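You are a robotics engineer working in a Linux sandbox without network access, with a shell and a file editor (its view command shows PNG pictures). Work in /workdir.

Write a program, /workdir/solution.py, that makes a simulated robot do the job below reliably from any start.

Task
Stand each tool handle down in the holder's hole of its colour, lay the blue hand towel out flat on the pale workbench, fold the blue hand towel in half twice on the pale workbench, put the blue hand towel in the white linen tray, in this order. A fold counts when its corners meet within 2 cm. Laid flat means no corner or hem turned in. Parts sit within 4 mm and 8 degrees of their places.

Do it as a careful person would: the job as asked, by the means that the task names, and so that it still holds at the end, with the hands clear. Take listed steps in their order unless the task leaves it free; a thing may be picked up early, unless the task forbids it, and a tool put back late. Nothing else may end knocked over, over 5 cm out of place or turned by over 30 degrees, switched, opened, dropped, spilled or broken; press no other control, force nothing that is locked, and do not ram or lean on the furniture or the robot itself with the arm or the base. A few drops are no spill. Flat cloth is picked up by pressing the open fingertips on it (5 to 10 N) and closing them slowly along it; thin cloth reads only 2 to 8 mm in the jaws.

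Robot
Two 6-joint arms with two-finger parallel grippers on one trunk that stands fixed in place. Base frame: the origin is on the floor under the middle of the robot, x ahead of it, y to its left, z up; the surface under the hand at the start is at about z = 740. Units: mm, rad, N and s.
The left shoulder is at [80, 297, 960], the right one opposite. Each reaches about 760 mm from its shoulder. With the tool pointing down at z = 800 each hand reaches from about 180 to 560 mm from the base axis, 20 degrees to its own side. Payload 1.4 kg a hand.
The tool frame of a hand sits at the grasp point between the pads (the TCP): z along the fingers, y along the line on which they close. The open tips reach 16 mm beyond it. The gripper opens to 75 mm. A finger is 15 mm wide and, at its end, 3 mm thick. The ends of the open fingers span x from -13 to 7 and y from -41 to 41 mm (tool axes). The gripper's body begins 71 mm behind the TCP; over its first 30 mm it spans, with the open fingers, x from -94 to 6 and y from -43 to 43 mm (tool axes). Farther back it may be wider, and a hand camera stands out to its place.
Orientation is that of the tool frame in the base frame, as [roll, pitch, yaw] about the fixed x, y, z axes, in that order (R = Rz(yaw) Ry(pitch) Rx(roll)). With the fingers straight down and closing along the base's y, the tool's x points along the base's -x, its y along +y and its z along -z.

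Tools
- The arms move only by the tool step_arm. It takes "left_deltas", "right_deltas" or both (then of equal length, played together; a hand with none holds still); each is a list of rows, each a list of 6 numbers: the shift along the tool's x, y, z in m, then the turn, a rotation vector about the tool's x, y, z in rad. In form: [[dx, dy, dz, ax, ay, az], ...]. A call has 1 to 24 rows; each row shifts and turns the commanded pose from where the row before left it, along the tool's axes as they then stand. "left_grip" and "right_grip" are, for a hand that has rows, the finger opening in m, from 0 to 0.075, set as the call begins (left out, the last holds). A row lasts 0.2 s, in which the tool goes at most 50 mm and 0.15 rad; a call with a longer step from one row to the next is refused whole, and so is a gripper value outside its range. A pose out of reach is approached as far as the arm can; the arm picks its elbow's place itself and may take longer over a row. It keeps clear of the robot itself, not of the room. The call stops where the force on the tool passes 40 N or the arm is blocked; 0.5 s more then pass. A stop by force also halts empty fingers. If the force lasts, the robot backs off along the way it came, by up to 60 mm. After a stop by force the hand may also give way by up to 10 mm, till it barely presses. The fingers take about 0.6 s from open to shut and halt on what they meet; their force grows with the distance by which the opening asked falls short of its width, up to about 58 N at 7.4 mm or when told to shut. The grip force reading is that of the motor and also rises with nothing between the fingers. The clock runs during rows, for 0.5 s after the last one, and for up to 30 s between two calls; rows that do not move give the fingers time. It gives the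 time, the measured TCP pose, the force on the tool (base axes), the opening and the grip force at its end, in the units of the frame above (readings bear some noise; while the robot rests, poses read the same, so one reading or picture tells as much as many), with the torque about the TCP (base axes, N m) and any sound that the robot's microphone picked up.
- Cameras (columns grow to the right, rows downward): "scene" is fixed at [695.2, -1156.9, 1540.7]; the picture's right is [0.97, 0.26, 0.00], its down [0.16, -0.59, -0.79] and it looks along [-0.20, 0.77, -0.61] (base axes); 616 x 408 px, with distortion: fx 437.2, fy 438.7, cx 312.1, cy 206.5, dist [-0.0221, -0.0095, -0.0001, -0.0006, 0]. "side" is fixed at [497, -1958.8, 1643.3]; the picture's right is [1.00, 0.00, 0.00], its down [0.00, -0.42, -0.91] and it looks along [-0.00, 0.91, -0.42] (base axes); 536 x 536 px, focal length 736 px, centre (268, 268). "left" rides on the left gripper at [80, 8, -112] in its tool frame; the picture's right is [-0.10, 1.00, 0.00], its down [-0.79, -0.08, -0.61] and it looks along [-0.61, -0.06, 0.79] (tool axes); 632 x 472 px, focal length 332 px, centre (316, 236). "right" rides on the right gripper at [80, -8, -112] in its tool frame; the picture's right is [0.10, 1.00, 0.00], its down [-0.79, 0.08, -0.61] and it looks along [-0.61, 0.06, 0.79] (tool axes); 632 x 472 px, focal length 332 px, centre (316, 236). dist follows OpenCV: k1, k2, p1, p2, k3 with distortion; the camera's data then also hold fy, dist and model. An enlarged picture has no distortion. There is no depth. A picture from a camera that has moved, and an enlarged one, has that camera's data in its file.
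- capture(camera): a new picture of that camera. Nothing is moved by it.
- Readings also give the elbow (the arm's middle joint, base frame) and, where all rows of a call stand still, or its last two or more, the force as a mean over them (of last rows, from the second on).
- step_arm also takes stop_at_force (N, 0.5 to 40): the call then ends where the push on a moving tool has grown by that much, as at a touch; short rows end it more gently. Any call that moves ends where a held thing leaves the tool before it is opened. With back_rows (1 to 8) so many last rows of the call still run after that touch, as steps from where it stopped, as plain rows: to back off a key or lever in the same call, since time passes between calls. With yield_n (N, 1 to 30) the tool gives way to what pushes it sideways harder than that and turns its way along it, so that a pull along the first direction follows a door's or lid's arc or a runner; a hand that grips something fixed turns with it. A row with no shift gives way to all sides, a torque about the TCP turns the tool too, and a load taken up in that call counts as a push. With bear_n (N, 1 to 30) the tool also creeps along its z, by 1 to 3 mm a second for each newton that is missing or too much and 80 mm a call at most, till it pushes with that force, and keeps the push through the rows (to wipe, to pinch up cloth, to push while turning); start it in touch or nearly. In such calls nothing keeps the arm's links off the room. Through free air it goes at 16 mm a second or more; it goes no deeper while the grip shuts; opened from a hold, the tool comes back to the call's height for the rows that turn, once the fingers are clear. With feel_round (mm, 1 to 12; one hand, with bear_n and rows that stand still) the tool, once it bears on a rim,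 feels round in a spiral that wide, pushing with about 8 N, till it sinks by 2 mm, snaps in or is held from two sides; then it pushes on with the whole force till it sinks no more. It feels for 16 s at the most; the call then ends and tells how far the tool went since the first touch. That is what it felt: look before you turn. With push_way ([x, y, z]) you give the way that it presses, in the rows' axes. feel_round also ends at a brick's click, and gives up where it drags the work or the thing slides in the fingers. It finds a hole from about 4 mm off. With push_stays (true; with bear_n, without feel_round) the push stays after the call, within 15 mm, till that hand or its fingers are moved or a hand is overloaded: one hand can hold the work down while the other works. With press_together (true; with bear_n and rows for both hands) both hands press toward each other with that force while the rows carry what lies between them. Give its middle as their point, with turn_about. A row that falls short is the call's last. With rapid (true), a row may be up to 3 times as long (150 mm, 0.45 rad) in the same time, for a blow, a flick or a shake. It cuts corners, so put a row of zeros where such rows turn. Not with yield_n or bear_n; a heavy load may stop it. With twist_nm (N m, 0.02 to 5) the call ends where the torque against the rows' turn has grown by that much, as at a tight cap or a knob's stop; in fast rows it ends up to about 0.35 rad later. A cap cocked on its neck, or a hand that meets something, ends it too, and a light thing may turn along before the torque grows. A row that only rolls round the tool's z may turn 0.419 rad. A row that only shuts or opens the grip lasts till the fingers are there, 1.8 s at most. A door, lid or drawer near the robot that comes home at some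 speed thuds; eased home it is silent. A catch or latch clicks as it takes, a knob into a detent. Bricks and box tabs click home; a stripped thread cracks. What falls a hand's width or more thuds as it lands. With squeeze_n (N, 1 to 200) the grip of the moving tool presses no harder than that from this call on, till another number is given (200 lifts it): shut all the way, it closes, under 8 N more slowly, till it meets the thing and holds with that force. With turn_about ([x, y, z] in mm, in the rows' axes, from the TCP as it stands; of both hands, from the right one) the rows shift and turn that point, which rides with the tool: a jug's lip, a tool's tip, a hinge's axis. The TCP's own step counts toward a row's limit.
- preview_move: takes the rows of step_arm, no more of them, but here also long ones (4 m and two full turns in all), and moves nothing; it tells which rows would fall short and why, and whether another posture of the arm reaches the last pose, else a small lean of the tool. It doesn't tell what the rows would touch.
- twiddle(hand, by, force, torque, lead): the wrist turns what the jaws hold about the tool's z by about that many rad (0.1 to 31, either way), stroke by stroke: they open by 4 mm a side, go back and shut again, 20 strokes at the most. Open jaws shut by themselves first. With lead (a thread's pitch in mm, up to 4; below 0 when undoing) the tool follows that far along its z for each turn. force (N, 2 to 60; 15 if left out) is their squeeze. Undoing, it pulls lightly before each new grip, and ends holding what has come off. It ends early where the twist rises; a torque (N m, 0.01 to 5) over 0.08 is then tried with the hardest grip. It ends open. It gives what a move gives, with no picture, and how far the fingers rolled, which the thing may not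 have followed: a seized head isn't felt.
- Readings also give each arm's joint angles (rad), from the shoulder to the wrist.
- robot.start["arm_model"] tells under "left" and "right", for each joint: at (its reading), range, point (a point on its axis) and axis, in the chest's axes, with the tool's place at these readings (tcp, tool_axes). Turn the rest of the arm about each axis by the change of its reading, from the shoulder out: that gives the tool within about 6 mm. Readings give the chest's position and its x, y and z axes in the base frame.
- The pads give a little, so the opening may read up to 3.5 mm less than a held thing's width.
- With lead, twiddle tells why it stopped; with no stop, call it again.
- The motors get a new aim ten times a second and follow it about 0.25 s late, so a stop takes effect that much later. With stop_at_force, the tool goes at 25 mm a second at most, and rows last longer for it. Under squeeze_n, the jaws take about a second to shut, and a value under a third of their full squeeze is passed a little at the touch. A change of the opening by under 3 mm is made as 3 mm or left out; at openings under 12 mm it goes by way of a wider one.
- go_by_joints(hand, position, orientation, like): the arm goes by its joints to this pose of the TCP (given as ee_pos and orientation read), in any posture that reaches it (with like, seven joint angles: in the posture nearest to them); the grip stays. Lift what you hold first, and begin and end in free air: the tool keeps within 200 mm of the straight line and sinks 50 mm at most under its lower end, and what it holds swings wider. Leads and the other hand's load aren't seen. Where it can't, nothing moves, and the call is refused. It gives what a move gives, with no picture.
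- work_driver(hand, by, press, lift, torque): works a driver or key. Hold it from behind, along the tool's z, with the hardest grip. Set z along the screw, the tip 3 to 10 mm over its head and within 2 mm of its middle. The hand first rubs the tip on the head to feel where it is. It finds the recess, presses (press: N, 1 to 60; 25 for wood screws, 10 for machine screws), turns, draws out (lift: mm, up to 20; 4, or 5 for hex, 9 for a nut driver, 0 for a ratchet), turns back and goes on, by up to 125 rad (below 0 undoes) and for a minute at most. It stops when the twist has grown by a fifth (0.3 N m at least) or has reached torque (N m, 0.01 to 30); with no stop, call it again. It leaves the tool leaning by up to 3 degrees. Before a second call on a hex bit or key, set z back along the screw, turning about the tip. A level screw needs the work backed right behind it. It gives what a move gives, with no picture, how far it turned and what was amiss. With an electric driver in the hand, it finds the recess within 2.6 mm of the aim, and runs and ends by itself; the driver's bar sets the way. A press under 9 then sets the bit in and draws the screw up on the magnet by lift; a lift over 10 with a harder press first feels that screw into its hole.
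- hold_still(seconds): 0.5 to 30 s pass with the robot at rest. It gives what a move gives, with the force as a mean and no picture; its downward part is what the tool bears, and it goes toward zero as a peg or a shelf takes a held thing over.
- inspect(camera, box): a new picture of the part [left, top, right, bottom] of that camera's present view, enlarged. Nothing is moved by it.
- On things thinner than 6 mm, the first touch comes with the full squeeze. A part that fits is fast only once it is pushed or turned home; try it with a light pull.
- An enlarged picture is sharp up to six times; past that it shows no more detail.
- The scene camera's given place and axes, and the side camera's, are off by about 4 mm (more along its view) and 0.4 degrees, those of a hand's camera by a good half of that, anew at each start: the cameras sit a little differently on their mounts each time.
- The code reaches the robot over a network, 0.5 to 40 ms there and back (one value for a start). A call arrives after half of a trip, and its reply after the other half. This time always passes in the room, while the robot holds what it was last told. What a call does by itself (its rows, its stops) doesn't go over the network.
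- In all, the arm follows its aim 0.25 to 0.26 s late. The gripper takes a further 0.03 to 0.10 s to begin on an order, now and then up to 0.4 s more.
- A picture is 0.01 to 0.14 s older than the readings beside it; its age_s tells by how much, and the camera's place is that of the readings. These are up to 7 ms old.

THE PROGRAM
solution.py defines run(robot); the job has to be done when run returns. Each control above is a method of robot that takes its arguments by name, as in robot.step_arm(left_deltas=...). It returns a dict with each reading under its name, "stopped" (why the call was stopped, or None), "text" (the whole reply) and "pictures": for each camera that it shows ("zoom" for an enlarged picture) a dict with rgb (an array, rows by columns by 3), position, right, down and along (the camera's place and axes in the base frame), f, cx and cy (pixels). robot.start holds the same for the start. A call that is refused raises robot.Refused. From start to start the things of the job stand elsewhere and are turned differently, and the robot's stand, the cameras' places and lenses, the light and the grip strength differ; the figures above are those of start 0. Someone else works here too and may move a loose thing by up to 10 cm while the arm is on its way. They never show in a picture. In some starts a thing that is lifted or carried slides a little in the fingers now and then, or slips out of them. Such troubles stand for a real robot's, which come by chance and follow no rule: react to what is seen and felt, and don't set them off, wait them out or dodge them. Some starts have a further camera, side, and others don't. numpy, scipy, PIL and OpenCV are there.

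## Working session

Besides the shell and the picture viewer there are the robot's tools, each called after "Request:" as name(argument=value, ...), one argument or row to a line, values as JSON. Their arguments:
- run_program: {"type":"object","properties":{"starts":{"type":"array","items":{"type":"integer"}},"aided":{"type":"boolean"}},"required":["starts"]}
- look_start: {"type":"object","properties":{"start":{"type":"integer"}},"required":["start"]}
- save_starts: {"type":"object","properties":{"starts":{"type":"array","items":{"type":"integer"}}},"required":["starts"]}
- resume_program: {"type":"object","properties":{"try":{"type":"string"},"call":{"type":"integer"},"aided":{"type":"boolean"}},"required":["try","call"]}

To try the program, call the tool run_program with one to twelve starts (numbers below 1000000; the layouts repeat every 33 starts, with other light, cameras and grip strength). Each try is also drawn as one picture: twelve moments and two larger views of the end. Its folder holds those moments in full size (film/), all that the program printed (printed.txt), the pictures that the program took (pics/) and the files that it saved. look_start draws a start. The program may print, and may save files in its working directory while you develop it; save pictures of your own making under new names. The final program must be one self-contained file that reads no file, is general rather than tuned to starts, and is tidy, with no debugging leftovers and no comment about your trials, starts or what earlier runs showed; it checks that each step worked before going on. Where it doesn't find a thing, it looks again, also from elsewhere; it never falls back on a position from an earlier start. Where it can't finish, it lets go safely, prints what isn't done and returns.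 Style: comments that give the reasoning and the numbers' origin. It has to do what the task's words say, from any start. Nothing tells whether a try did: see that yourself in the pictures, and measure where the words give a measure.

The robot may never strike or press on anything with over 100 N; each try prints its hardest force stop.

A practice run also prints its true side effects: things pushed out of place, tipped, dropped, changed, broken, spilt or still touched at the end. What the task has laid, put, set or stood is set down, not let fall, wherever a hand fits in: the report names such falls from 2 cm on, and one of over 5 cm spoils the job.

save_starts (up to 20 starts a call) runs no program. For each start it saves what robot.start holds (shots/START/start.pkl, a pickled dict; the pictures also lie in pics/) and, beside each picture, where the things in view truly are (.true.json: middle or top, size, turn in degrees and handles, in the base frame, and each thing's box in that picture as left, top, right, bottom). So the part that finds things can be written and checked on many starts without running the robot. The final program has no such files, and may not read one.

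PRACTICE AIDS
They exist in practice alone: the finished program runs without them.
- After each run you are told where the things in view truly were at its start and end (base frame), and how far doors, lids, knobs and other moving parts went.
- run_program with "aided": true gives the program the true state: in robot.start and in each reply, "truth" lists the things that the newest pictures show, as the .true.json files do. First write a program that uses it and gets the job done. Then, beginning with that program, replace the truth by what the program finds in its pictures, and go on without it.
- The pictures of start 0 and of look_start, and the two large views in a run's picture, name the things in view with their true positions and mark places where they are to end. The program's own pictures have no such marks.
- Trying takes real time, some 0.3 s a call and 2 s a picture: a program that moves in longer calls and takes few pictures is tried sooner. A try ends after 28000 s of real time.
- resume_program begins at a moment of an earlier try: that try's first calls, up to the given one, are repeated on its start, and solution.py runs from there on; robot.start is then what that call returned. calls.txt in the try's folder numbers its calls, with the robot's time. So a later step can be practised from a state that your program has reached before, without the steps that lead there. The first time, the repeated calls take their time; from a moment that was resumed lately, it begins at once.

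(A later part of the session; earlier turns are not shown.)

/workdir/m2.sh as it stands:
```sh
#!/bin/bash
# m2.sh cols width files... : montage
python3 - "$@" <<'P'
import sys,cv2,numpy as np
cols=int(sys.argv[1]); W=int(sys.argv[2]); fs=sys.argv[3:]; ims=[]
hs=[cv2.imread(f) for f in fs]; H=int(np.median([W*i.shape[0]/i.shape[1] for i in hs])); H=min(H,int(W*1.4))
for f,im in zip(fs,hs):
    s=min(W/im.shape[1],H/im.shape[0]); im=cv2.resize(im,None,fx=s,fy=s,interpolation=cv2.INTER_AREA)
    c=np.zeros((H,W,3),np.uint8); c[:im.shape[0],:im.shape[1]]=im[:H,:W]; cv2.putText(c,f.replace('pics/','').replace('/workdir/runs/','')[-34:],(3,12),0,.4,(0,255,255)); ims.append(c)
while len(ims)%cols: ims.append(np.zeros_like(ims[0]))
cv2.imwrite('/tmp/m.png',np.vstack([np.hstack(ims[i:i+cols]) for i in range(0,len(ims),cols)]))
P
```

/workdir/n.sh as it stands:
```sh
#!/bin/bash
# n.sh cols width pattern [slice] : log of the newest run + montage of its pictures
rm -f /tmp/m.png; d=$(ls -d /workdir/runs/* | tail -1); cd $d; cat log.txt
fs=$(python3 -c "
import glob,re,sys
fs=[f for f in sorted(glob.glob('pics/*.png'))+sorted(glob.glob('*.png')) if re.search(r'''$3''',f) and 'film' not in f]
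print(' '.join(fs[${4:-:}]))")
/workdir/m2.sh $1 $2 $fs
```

```bash
cd /workdir; ./n.sh 1 1400 sheet 2>&1| grep -v "^   (\|^{"
```

```text
   166 flat [[699, 122, 741], [709, -168, 742], [283, -216, 743], [272, 68, 741]] spread 536 top 755.0
  at [array([0.2, 0.4, 1.4]), array([-2.8, -1.1,  3.7])]
  held [2.4, 2.1] [array([-8. ,  6.4, 39. ]), array([-1.8,  1.5, 48. ])]
   185 held [[682, 117, 741], [703, -176, 741], [295, -208, 783], [272, 70, 787]] spread 507 top 797.0
   188 up [[565, 104, 741], [587, -187, 741], [280, -209, 953], [267, 60, 964]] spread 473 top 968.0
CHECKPOINT up call 188 clock 261.4
   190 over [[565, 104, 741], [587, -187, 741], [394, -198, 876], [373, 67, 891]] spread 372 top 895.0
   199 down [[564, 104, 741], [587, -187, 741], [571, -185, 748], [535, 88, 755]] spread 292 top 764.0
CHECKPOINT down call 201 clock 272.8
   203 open [[564, 104, 741], [589, -188, 741], [562, -187, 747], [520, 83, 758]] spread 293 top 765.0
   208 free [[566, 104, 741], [590, -188, 741], [582, -182, 759], [566, 95, 760]] spread 293 top 766.0
   f1 220 open 0.47 top 766.0 rect [471.6 -56.7] -87 [294.9 219.5] stray 4 area 65197.0 edges [293, 21, 277, 21]
CHECKPOINT f1 call 220 clock 295.5
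```

View /tmp/m.png

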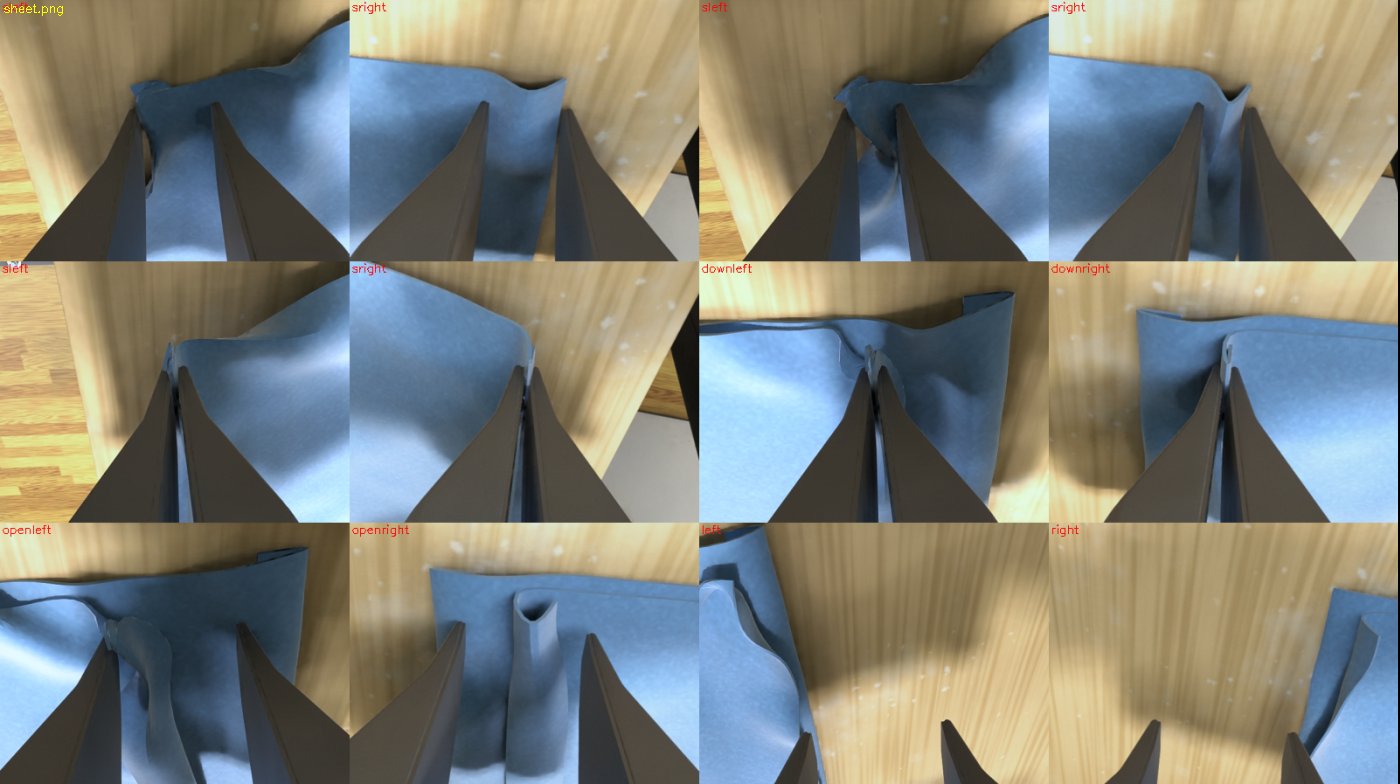

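```bash
cd /workdir; ls; wc -l src/*.py exp/*.py; cat build.sh n.sh m2.sh
```

```text
__pycache__
build.sh
exp
m2.sh
mont.py
n.sh
pics
runs
shots
solution.py
src
start0
v.sh
w.sh
    86 src/00_head.py
   156 src/10_arm.py
    92 src/20_view.py
   119 src/30_rig.py
   145 src/40_calib.py
    44 src/45_room.py
   119 src/50_tool_sight.py
   286 src/55_tools.py
   124 src/60_towel_sight.py
   154 src/65_towel.py
    27 exp/ba.py
    50 exp/ba2.py
    55 exp/ba3.py
    34 exp/ba4.py
    37 exp/ba5.py
    41 exp/base.py
    19 exp/cal1.py
    12 exp/cal2.py
    43 exp/chain.py
   167 exp/dev.py
    32 exp/fk.py
    27 exp/flat.py
    28 exp/fold0.py
    19 exp/fr.py
    27 exp/lib.py
     5 exp/off.py
    26 exp/scoop.py
    10 exp/snap.py
    18 exp/t1.py
     9 exp/t10.py
    10 exp/t11.py
    24 exp/t12.py
    17 exp/t13.py
    31 exp/t14.py
     8 exp/t15.py
    23 exp/t16.py
    48 exp/t17.py
    48 exp/t17r.py
    12 exp/t18.py
    16 exp/t19.py
    31 exp/t2.py
    30 exp/t20.py
     6 exp/t21.py
    11 exp/t22.py
    19 exp/t23.py
    15 exp/t24.py
    14 exp/t25.py
    19 exp/t26.py
    18 exp/t27.py
    14 exp/t28.py
    14 exp/t29.py
    16 exp/t3.py
    20 exp/t30.py
    13 exp/t31.py
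    19 exp/t32.py
    21 exp/t33.py
     2 exp/t34.py
     3 exp/t4.py
    16 exp/t5.py
    20 exp/t6.py
    14 exp/t7.py
    26 exp/t8.py
    19 exp/t9.py
    19 exp/tips.py
  2647 total
#!/bin/bash
# build.sh [exp files...] : library + experiment -> solution.py
cd /workdir
if [ $# -eq 0 ]; then cat src/*.py > solution.py; else cat $(ls src/*.py | grep -v 90_) exp/dev.py "$@" > solution.py; fi
python3 -m py_compile solution.py
#!/bin/bash
# n.sh cols width pattern [slice] : log of the newest run + montage of its pictures
rm -f /tmp/m.png; d=$(ls -d /workdir/runs/* | tail -1); cd $d; cat log.txt
fs=$(python3 -c "
import glob,re,sys
fs=[f for f in sorted(glob.glob('pics/*.png'))+sorted(glob.glob('*.png')) if re.search(r'''$3''',f) and 'film' not in f]
print(' '.join(fs[${4:-:}]))")
/workdir/m2.sh $1 $2 $fs
#!/bin/bash
# m2.sh cols width files... : montage
python3 - "$@" <<'P'
import sys,cv2,numpy as np
cols=int(sys.argv[1]); W=int(sys.argv[2]); fs=sys.argv[3:]; ims=[]
hs=[cv2.imread(f) for f in fs]; H=int(np.median([W*i.shape[0]/i.shape[1] for i in hs])); H=min(H,int(W*1.4))
for f,im in zip(fs,hs):
    s=min(W/im.shape[1],H/im.shape[0]); im=cv2.resize(im,None,fx=s,fy=s,interpolation=cv2.INTER_AREA)
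    c=np.zeros((H,W,3),np.uint8); c[:im.shape[0],:im.shape[1]]=im[:H,:W]; cv2.putText(c,f.replace('pics/','').replace('/workdir/runs/','')[-34:],(3,12),0,.4,(0,255,255)); ims.append(c)
while len(ims)%cols: ims.append(np.zeros_like(ims[0]))
cv2.imwrite('/tmp/m.png',np.vstack([np.hstack(ims[i:i+cols]) for i in range(0,len(ims),cols)]))
P
```

```bash
cd /workdir; cat src/00_head.py src/10_arm.py src/30_rig.py
```

```text
"""Stand five clay tools in their holder, then spread, fold twice and put away a hand towel.

Units are mm, rad and N in the robot's base frame.  A pose is a pair (point, rotation matrix).
"""
import itertools

import cv2
import numpy as np
from scipy import ndimage, optimize

HANDS = ("left", "right")
BENCH = 740.0       # height of the bench top; the calibration pins the frame to it
TIP = 16.0          # the fingertips reach this far beyond the TCP
UP = np.array([0.0, 0.0, 1.0])


class Failed(Exception):
    """A step could not be done."""


class OutOfReach(Failed):
    """No posture of the arm gives the pose."""


# ---------------------------------------------------------------- geometry

def vec(*parts):
    return np.hstack(parts).astype(float)


def norm(v):
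    return float(np.linalg.norm(v))


def unit(v):
    return np.asarray(v, float) / max(norm(v), 1e-9)


def turn(rotvec):
    return cv2.Rodrigues(np.asarray(rotvec, float))[0]


def rotvec(rotation):
    axis = 0.5 * vec(rotation[2, 1] - rotation[1, 2], rotation[0, 2] - rotation[2, 0], rotation[1, 0] - rotation[0, 1])
    sine, cosine = norm(axis), 0.5 * (np.trace(rotation) - 1)
    if sine < 1e-4 and cosine < 0:
        return cv2.Rodrigues(np.ascontiguousarray(rotation))[0].ravel()
    return unit(axis) * np.arctan2(sine, cosine)


def heading(v):
    """Direction of a vector in plan, in degrees from the base's x axis."""
    return float(np.degrees(np.arctan2(v[1], v[0])))


def toward(degrees):
    return vec(np.cos(np.radians(degrees)), np.sin(np.radians(degrees)))


def wrap(degrees):
    return (degrees + 180.0) % 360.0 - 180.0


def cross(a, b):
    return a[..., 0] * b[..., 1] - a[..., 1] * b[..., 0]


def fit_line(points):
    """A point on the line, its direction from first to last, and the points' scatter about it."""
    middle = points.mean(axis=0)
    spread, axes = np.linalg.svd(points - middle, full_matrices=False)[1:]
    return middle, axes[0] * np.sign(axes[0] @ (points[-1] - points[0])), spread[1] / np.sqrt(len(points))


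def facing(yaw, lean=0.0):
    """Fingers down, the hand's camera looking toward `yaw`, the fingers leaning that way by `lean` (degrees)."""
    return turn([0, 0, np.radians(yaw)]) @ turn([0, -np.radians(lean), 0]) @ np.diag([-1.0, 1.0, -1.0])


def between(a, b, share):
    return a[0] + share * (b[0] - a[0]), a[1] @ turn(share * rotvec(a[1].T @ b[1]))


def raised(pose, height):
    return pose[0] + height * UP, pose[1]


# ---------------------------------------------------------------- the arms

class Arm:
    """Kinematics of one arm: as its motors read (nominal), and as it truly stands."""

    JOINTS = [0, 1, 3, 4, 5, 6]     # the third of the seven listed joints is a dummy
    # Measured on this arm: how far each motor trails its command (friction), how far the link trails
    # the motor (gear play), and how far it bends per N m of its own weight.
    FRICTION = np.array([5.0, 12.0, 12.0, 7.0, 6.0, 6.0]) * 1e-3
    PLAY = np.radians([0.15, 0.06, 0.02, 0.08, 0.06, 0.10])
    FLEX = np.radians([0.0, 0.04, 0.10, 0.50, 0.85, 0.50])
    MASSES = np.array([1.2, 1.0, 0.45, 0.4, 0.7])       # kg, upper arm to gripper
    # Spread of the errors that differ at each start: joint zeros, the base's shift and tilt,
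    # the camera's shift and turn on its mount.
    SPREAD = vec(np.radians([0.3, 0.4, 0.4, 3.0, 3.0, 3.0]), [12.0] * 3, np.radians([0.4, 0.6]),
                 [2.5] * 3, np.radians([0.25] * 3))

    def __init__(self, hand, start):
        model = start["arm_model"][hand]
        self.hand = hand
        self.side = 1.0 if hand == "left" else -1.0
        self.zero = np.array(model["at"])[self.JOINTS]
        self.limits = np.array(model["range"])[self.JOINTS]
        self.axes = np.array([unit(model["axis"][j]) for j in self.JOINTS])
        self.points = np.array(model["point"])[self.JOINTS] + start["chest position"]
        self.home = vec(model["tcp"]) + start["chest position"], turn(rotvec(np.array(model["tool_axes"]).T))
        self.errors = np.zeros(len(self.SPREAD))
        self.read(start)
        self.command = self.q.copy()        # the joint angles that the motors are told, as far as known
        self.picture = picture = start["pictures"][hand]
        point, rotation = self.chain(self.q)[:2]
        self.mount = rotation.T @ (picture["position"] - point), turn(rotvec(rotation.T @ camera_axes(picture)))

    def chain(self, q):
        """TCP point and rotation, and each joint's point and axis, for these angles."""
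        rotation, shift = np.eye(3), np.zeros(3)
        points, axes = np.empty((6, 3)), np.empty((6, 3))
        for j in range(6):
            points[j], axes[j] = rotation @ self.points[j] + shift, rotation @ self.axes[j]
            rotation = rotation @ turn(self.axes[j] * (q[j] - self.zero[j]))
            shift = points[j] - rotation @ self.points[j]
        return rotation @ self.home[0] + shift, rotation @ self.home[1], points, axes

    def bend(self, q):
        tcp, _, points, axes = self.chain(q)
        centres = np.array([(points[1] + points[2]) / 2, (points[2] + points[3]) / 2, (points[3] + points[4]) / 2,
                            points[5], 0.6 * points[5] + 0.4 * tcp])
        torque = np.zeros(6)
        for j in range(1, 6):
            lever = self.MASSES[j - 1:] @ (centres[j - 1:] - points[j])
            torque[j] = 9.81e-3 * (lever[0] * axes[j, 1] - lever[1] * axes[j, 0])
        return self.FLEX * torque

    def links(self):
        """Link angles as they stand now, but for the unknown joint zeros."""
        return self.q + self.bend(self.q) - self.PLAY * np.clip((self.command - self.q) / self.FRICTION, -1, 1)

    def true_pose(self, links, errors=None):
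        errors = self.errors if errors is None else errors
        point, rotation = self.chain(links + errors[:6])[:2]
        tilt = turn(vec(errors[9:11], 0))
        return tilt @ (point - self.points[0]) + self.points[0] + errors[6:9], tilt @ rotation

    def true_mount(self, errors=None):
        errors = self.errors if errors is None else errors
        return self.mount[0] + errors[11:14], turn(errors[14:17]) @ self.mount[1]

    def camera_pose(self, pose, errors=None):
        offset, axes = self.true_mount(errors)
        return pose[0] + pose[1] @ offset, pose[1] @ axes

    @property
    def pose(self):
        return self.true_pose(self.links())

    def invert(self, pose, q):
        """Newton's method on the nominal chain, from the posture q."""
        q = q.copy()
        for _ in range(25):
            point, rotation, points, axes = self.chain(q)
            miss = vec(pose[0] - point, 200 * rotvec(pose[1] @ rotation.T))
            if norm(miss) < 0.02:
                return q
            jacobian = np.vstack([np.cross(axes, point - points).T, 200 * axes.T])
            step = np.linalg.solve(jacobian.T @ jacobian + 4 * np.eye(6), jacobian.T @ miss)
            q += step * min(1.0, 0.5 / np.abs(step).max())
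        raise OutOfReach(f"the {self.hand} hand can't reach {np.round(pose[0])}")

    def solve(self, pose, seed=None, margin=0.03):
        """Motor angles that truly put the TCP at the pose."""
        tilt = turn(vec(self.errors[9:11], 0))
        nominal = tilt.T @ (pose[0] - self.points[0] - self.errors[6:9]) + self.points[0], tilt.T @ pose[1]
        q = self.invert(nominal, self.q if seed is None else seed) - self.errors[:6]
        q[5] = np.radians(wrap(np.degrees(q[5])))
        q -= self.bend(q)
        # The elbow is straight at 0.24 rad; near there the hand can no longer be steered.
        if q[2] < 0.45 or np.any(q < self.limits[:, 0] + margin) or np.any(q > self.limits[:, 1] - margin):
            raise OutOfReach(f"the {self.hand} hand can't reach {np.round(pose[0])}")
        return q

    def reaches(self, *poses):
        q = vec(0.4, 0.4, 1.6, 1.0, 1.57, 0.2)      # a middling posture
        try:
            for pose in poses:
                q = self.solve(pose, q, margin=0.07)
        except OutOfReach:
            return False
        return True

    def eased(self, pose):
        """The pose, turned toward the arm's easiest attitude by as little as it takes to reach it."""
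        easy = pose[0], facing(heading(pose[0] - self.points[0]), 35)
        return next(filter(self.reaches, (between(pose, easy, share) for share in np.linspace(0, 1, 11))), pose)

    def tilted(self, pose):
        """The pose, its fingers swung away from the shoulder by as little as it takes to reach it."""
        axis = vec(toward(heading(pose[0] - self.points[0]) - 90), 0)
        swung = ((pose[0], turn(np.radians(degrees) * axis) @ pose[1]) for degrees in range(0, 71, 5))
        return next(filter(self.reaches, swung), pose)

    def read(self, reply):
        """Take up a reply's readings.  The pose is given more finely than the angles, so they come from it."""
        roll, pitch, yaw = reply[f"{self.hand}_orientation"]
        pose = vec(reply[f"{self.hand}_ee_pos"]), turn([0, 0, yaw]) @ turn([0, pitch, 0]) @ turn([roll, 0, 0])
        self.q = np.array(reply[f"{self.hand}_joint angles"])[self.JOINTS]
        try:
            self.q = self.invert(pose, self.q)
        except OutOfReach:
            pass
        self.opening = reply[f"{self.hand}_opening"]
        self.force = vec(reply.get(f"{self.hand}_mean force", reply[f"{self.hand}_force"]))

    def commands(self, poses):
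        """Motor commands along the poses, each joint led by its friction and play the way that it moves."""
        known = {-1: self.q}
        for k, pose in enumerate(poses):
            try:
                known[k] = self.solve(pose, known[max(known)])
            except OutOfReach:      # a stretch that is out of reach is bridged in the joints
                if k == len(poses) - 1:
                    raise
        angles = np.array([np.interp(range(len(poses)), list(known), joint) for joint in zip(*known.values())]).T
        q, lead, out = self.q, self.command - self.q, []
        for ahead in angles:
            moves = np.abs(ahead - q) > self.PLAY + 0.0008
            lead = np.where(moves, (self.FRICTION + self.PLAY) * np.sign(ahead - q), lead)
            q = np.where(moves, ahead, q)
            out.append(q + lead)
        return out

    def row(self, a, b):
        """The row of step_arm that takes the command from the angles a to b."""
        (p, r), (p2, r2) = self.chain(a)[:2], self.chain(b)[:2]
        return vec(r.T @ (p2 - p) / 1000, rotvec(r.T @ r2))


# ---------------------------------------------------------------- moving and looking

class Rig:
    """The robot, driven in true coordinates."""

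    ROW = 0.2       # seconds

    def __init__(self, robot):
        self.robot = robot
        self.arms = {hand: Arm(hand, robot.start) for hand in HANDS}
        self.gripper = {hand: None for hand in HANDS}       # the pixels that the open gripper covers
        self.gains = {hand: 1.0 for hand in HANDS}          # these take out each camera's colour cast

    def call(self, name, **arguments):
        try:
            reply = getattr(self.robot, name)(**arguments)
        except self.robot.Refused as refusal:
            raise Failed(f"{name} was refused: {refusal}") from refusal
        if "clock" in reply:
            for arm in self.arms.values():
                arm.read(reply)
        return reply

    def pose(self, hand):
        return self.arms[hand].pose

    def follow(self, paths, grips=None, pressing=False, **options):
        """Play equally long lists of poses, a row each.  Returns why the robot stopped short, or None."""
        tracks = {hand: [self.arms[hand].command] + self.arms[hand].commands(path) for hand, path in paths.items()}
        steps, scale = [], 3 if options.get("rapid") else 1
        for k in range(1, len(next(iter(tracks.values())))):
            rows = [self.arms[hand].row(track[k - 1], track[k]) for hand, track in tracks.items()]
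            parts = int(np.ceil(max([1] + [max(norm(row[:3]) / 0.047, norm(row[3:]) / 0.14) / scale for row in rows])))
            steps += [{hand: track[k - 1] + (track[k] - track[k - 1]) * (i + 1) / parts for hand, track in tracks.items()}
                      for i in range(parts)]
        options.update({f"{hand}_grip": width / 1000 for hand, width in (grips or {}).items()})
        size = int(np.ceil(len(steps) / np.ceil(len(steps) / 24)))
        for first in range(0, len(steps), size):
            for hand in paths:
                arm = self.arms[hand]
                angles = [arm.command] + [step[hand] for step in steps[first:first + size]]
                options[f"{hand}_deltas"] = [arm.row(a, b).tolist() for a, b in itertools.pairwise(angles)]
                arm.command = angles[-1]
            reply = self.call("step_arm", **options)
            trouble = reply["stopped"] or ("out of reach" if "out of reach" in reply["text"] else None)
            if trouble or not pressing:
                for hand in paths:
                    self.resync(hand)
            if trouble:
                return trouble
        # After a move with the elbow nearly straight, the hand takes two seconds to come to where it is read.
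        elbows = [[q[2] for q in track] for track in tracks.values()]
        if not (pressing or options.get("rapid")) and any(min(e) < 1.0 and np.ptp(e) > 0.1 for e in elbows):
            self.call("hold_still", seconds=2.5)
        return None

    def resync(self, hand):
        """In free air a motor rests within its friction of the command, so any more is error in the record."""
        arm = self.arms[hand]
        arm.command = arm.q + np.clip(arm.command - arm.q, -1.25 * arm.FRICTION, 1.25 * arm.FRICTION)

    def move(self, targets, speed=190.0, spin=0.55, **options):
        """Go straight through each hand's poses, all hands in step; speed in mm/s, spin in rad/s."""
        targets = {hand: [self.pose(hand)] + (way if isinstance(way, list) else [way]) for hand, way in targets.items()}
        paths = {hand: [] for hand in targets}
        for k in range(1, max(map(len, targets.values()))):
            legs = {hand: (way[min(k - 1, len(way) - 1)], way[min(k, len(way) - 1)]) for hand, way in targets.items()}
            seconds = max(max(norm(b[0] - a[0]) / speed, norm(rotvec(a[1].T @ b[1])) / spin) for a, b in legs.values())
            count = max(1, int(np.ceil(seconds / self.ROW)))
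            for hand, (a, b) in legs.items():
                paths[hand] += [between(a, b, (i + 1) / count) for i in range(count)]
        return self.follow(paths, **options)

    def allows(self, *poses):
        """Whether the robot would take the hands through these poses (dicts by hand) without meeting itself."""
        rows = {}
        for hand in poses[0]:
            arm = self.arms[hand]
            if not arm.reaches(*[pose[hand] for pose in poses]):
                return False
            angles = [arm.command]
            try:
                for pose in poses:
                    angles.append(arm.solve(pose[hand], angles[-1]))
            except OutOfReach:
                return False
            rows[f"{hand}_deltas"] = [arm.row(a, b).tolist() for a, b in itertools.pairwise(angles)]
        return "fall short" not in self.call("preview_move", **rows)["text"]

    def settle(self, targets, within=1.5):
        """Take out what friction left over; returns the largest distance that remains."""
        for attempt in range(5):
            misses = {hand: norm(self.pose(hand)[0] - pose[0]) for hand, pose in targets.items()}
            astray = {hand: [targets[hand]] for hand, miss in misses.items() if miss > within}
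            if not astray or attempt == 4:
                return max(misses.values())
            self.follow(astray)

    def still(self, hands, rows, grips=None, **options):
        """Rows that leave the command where it is."""
        options.update({f"{hand}_deltas": [[0.0] * 6] * rows for hand in hands})
        options.update({f"{hand}_grip": width / 1000 for hand, width in (grips or {}).items()})
        return self.call("step_arm", **options)

    def look(self, hand):
        arm = self.arms[hand]
        picture = self.call("capture", camera=hand)["pictures"][hand]
        return View(picture, arm.camera_pose(arm.pose), self.gripper[hand], self.gains[hand])

    def look_closely(self, hand, point, reach):
        """An enlarged picture of what lies within `reach` of a point in the hand camera's present view."""
        arm = self.arms[hand]
        view = View(arm.picture, arm.camera_pose(arm.pose))
        size = vec(view.rgb.shape[1::-1])
        half = reach * view.f / norm(point - view.position) * size / size[1]
        middle = np.clip(view.project(point), half, size - half)
        picture = self.call("inspect", camera=hand, box=[int(v) for v in vec(middle - half, middle + half)])["pictures"]["zoom"]
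        return View(picture, arm.camera_pose(arm.pose), gains=self.gains[hand])
```

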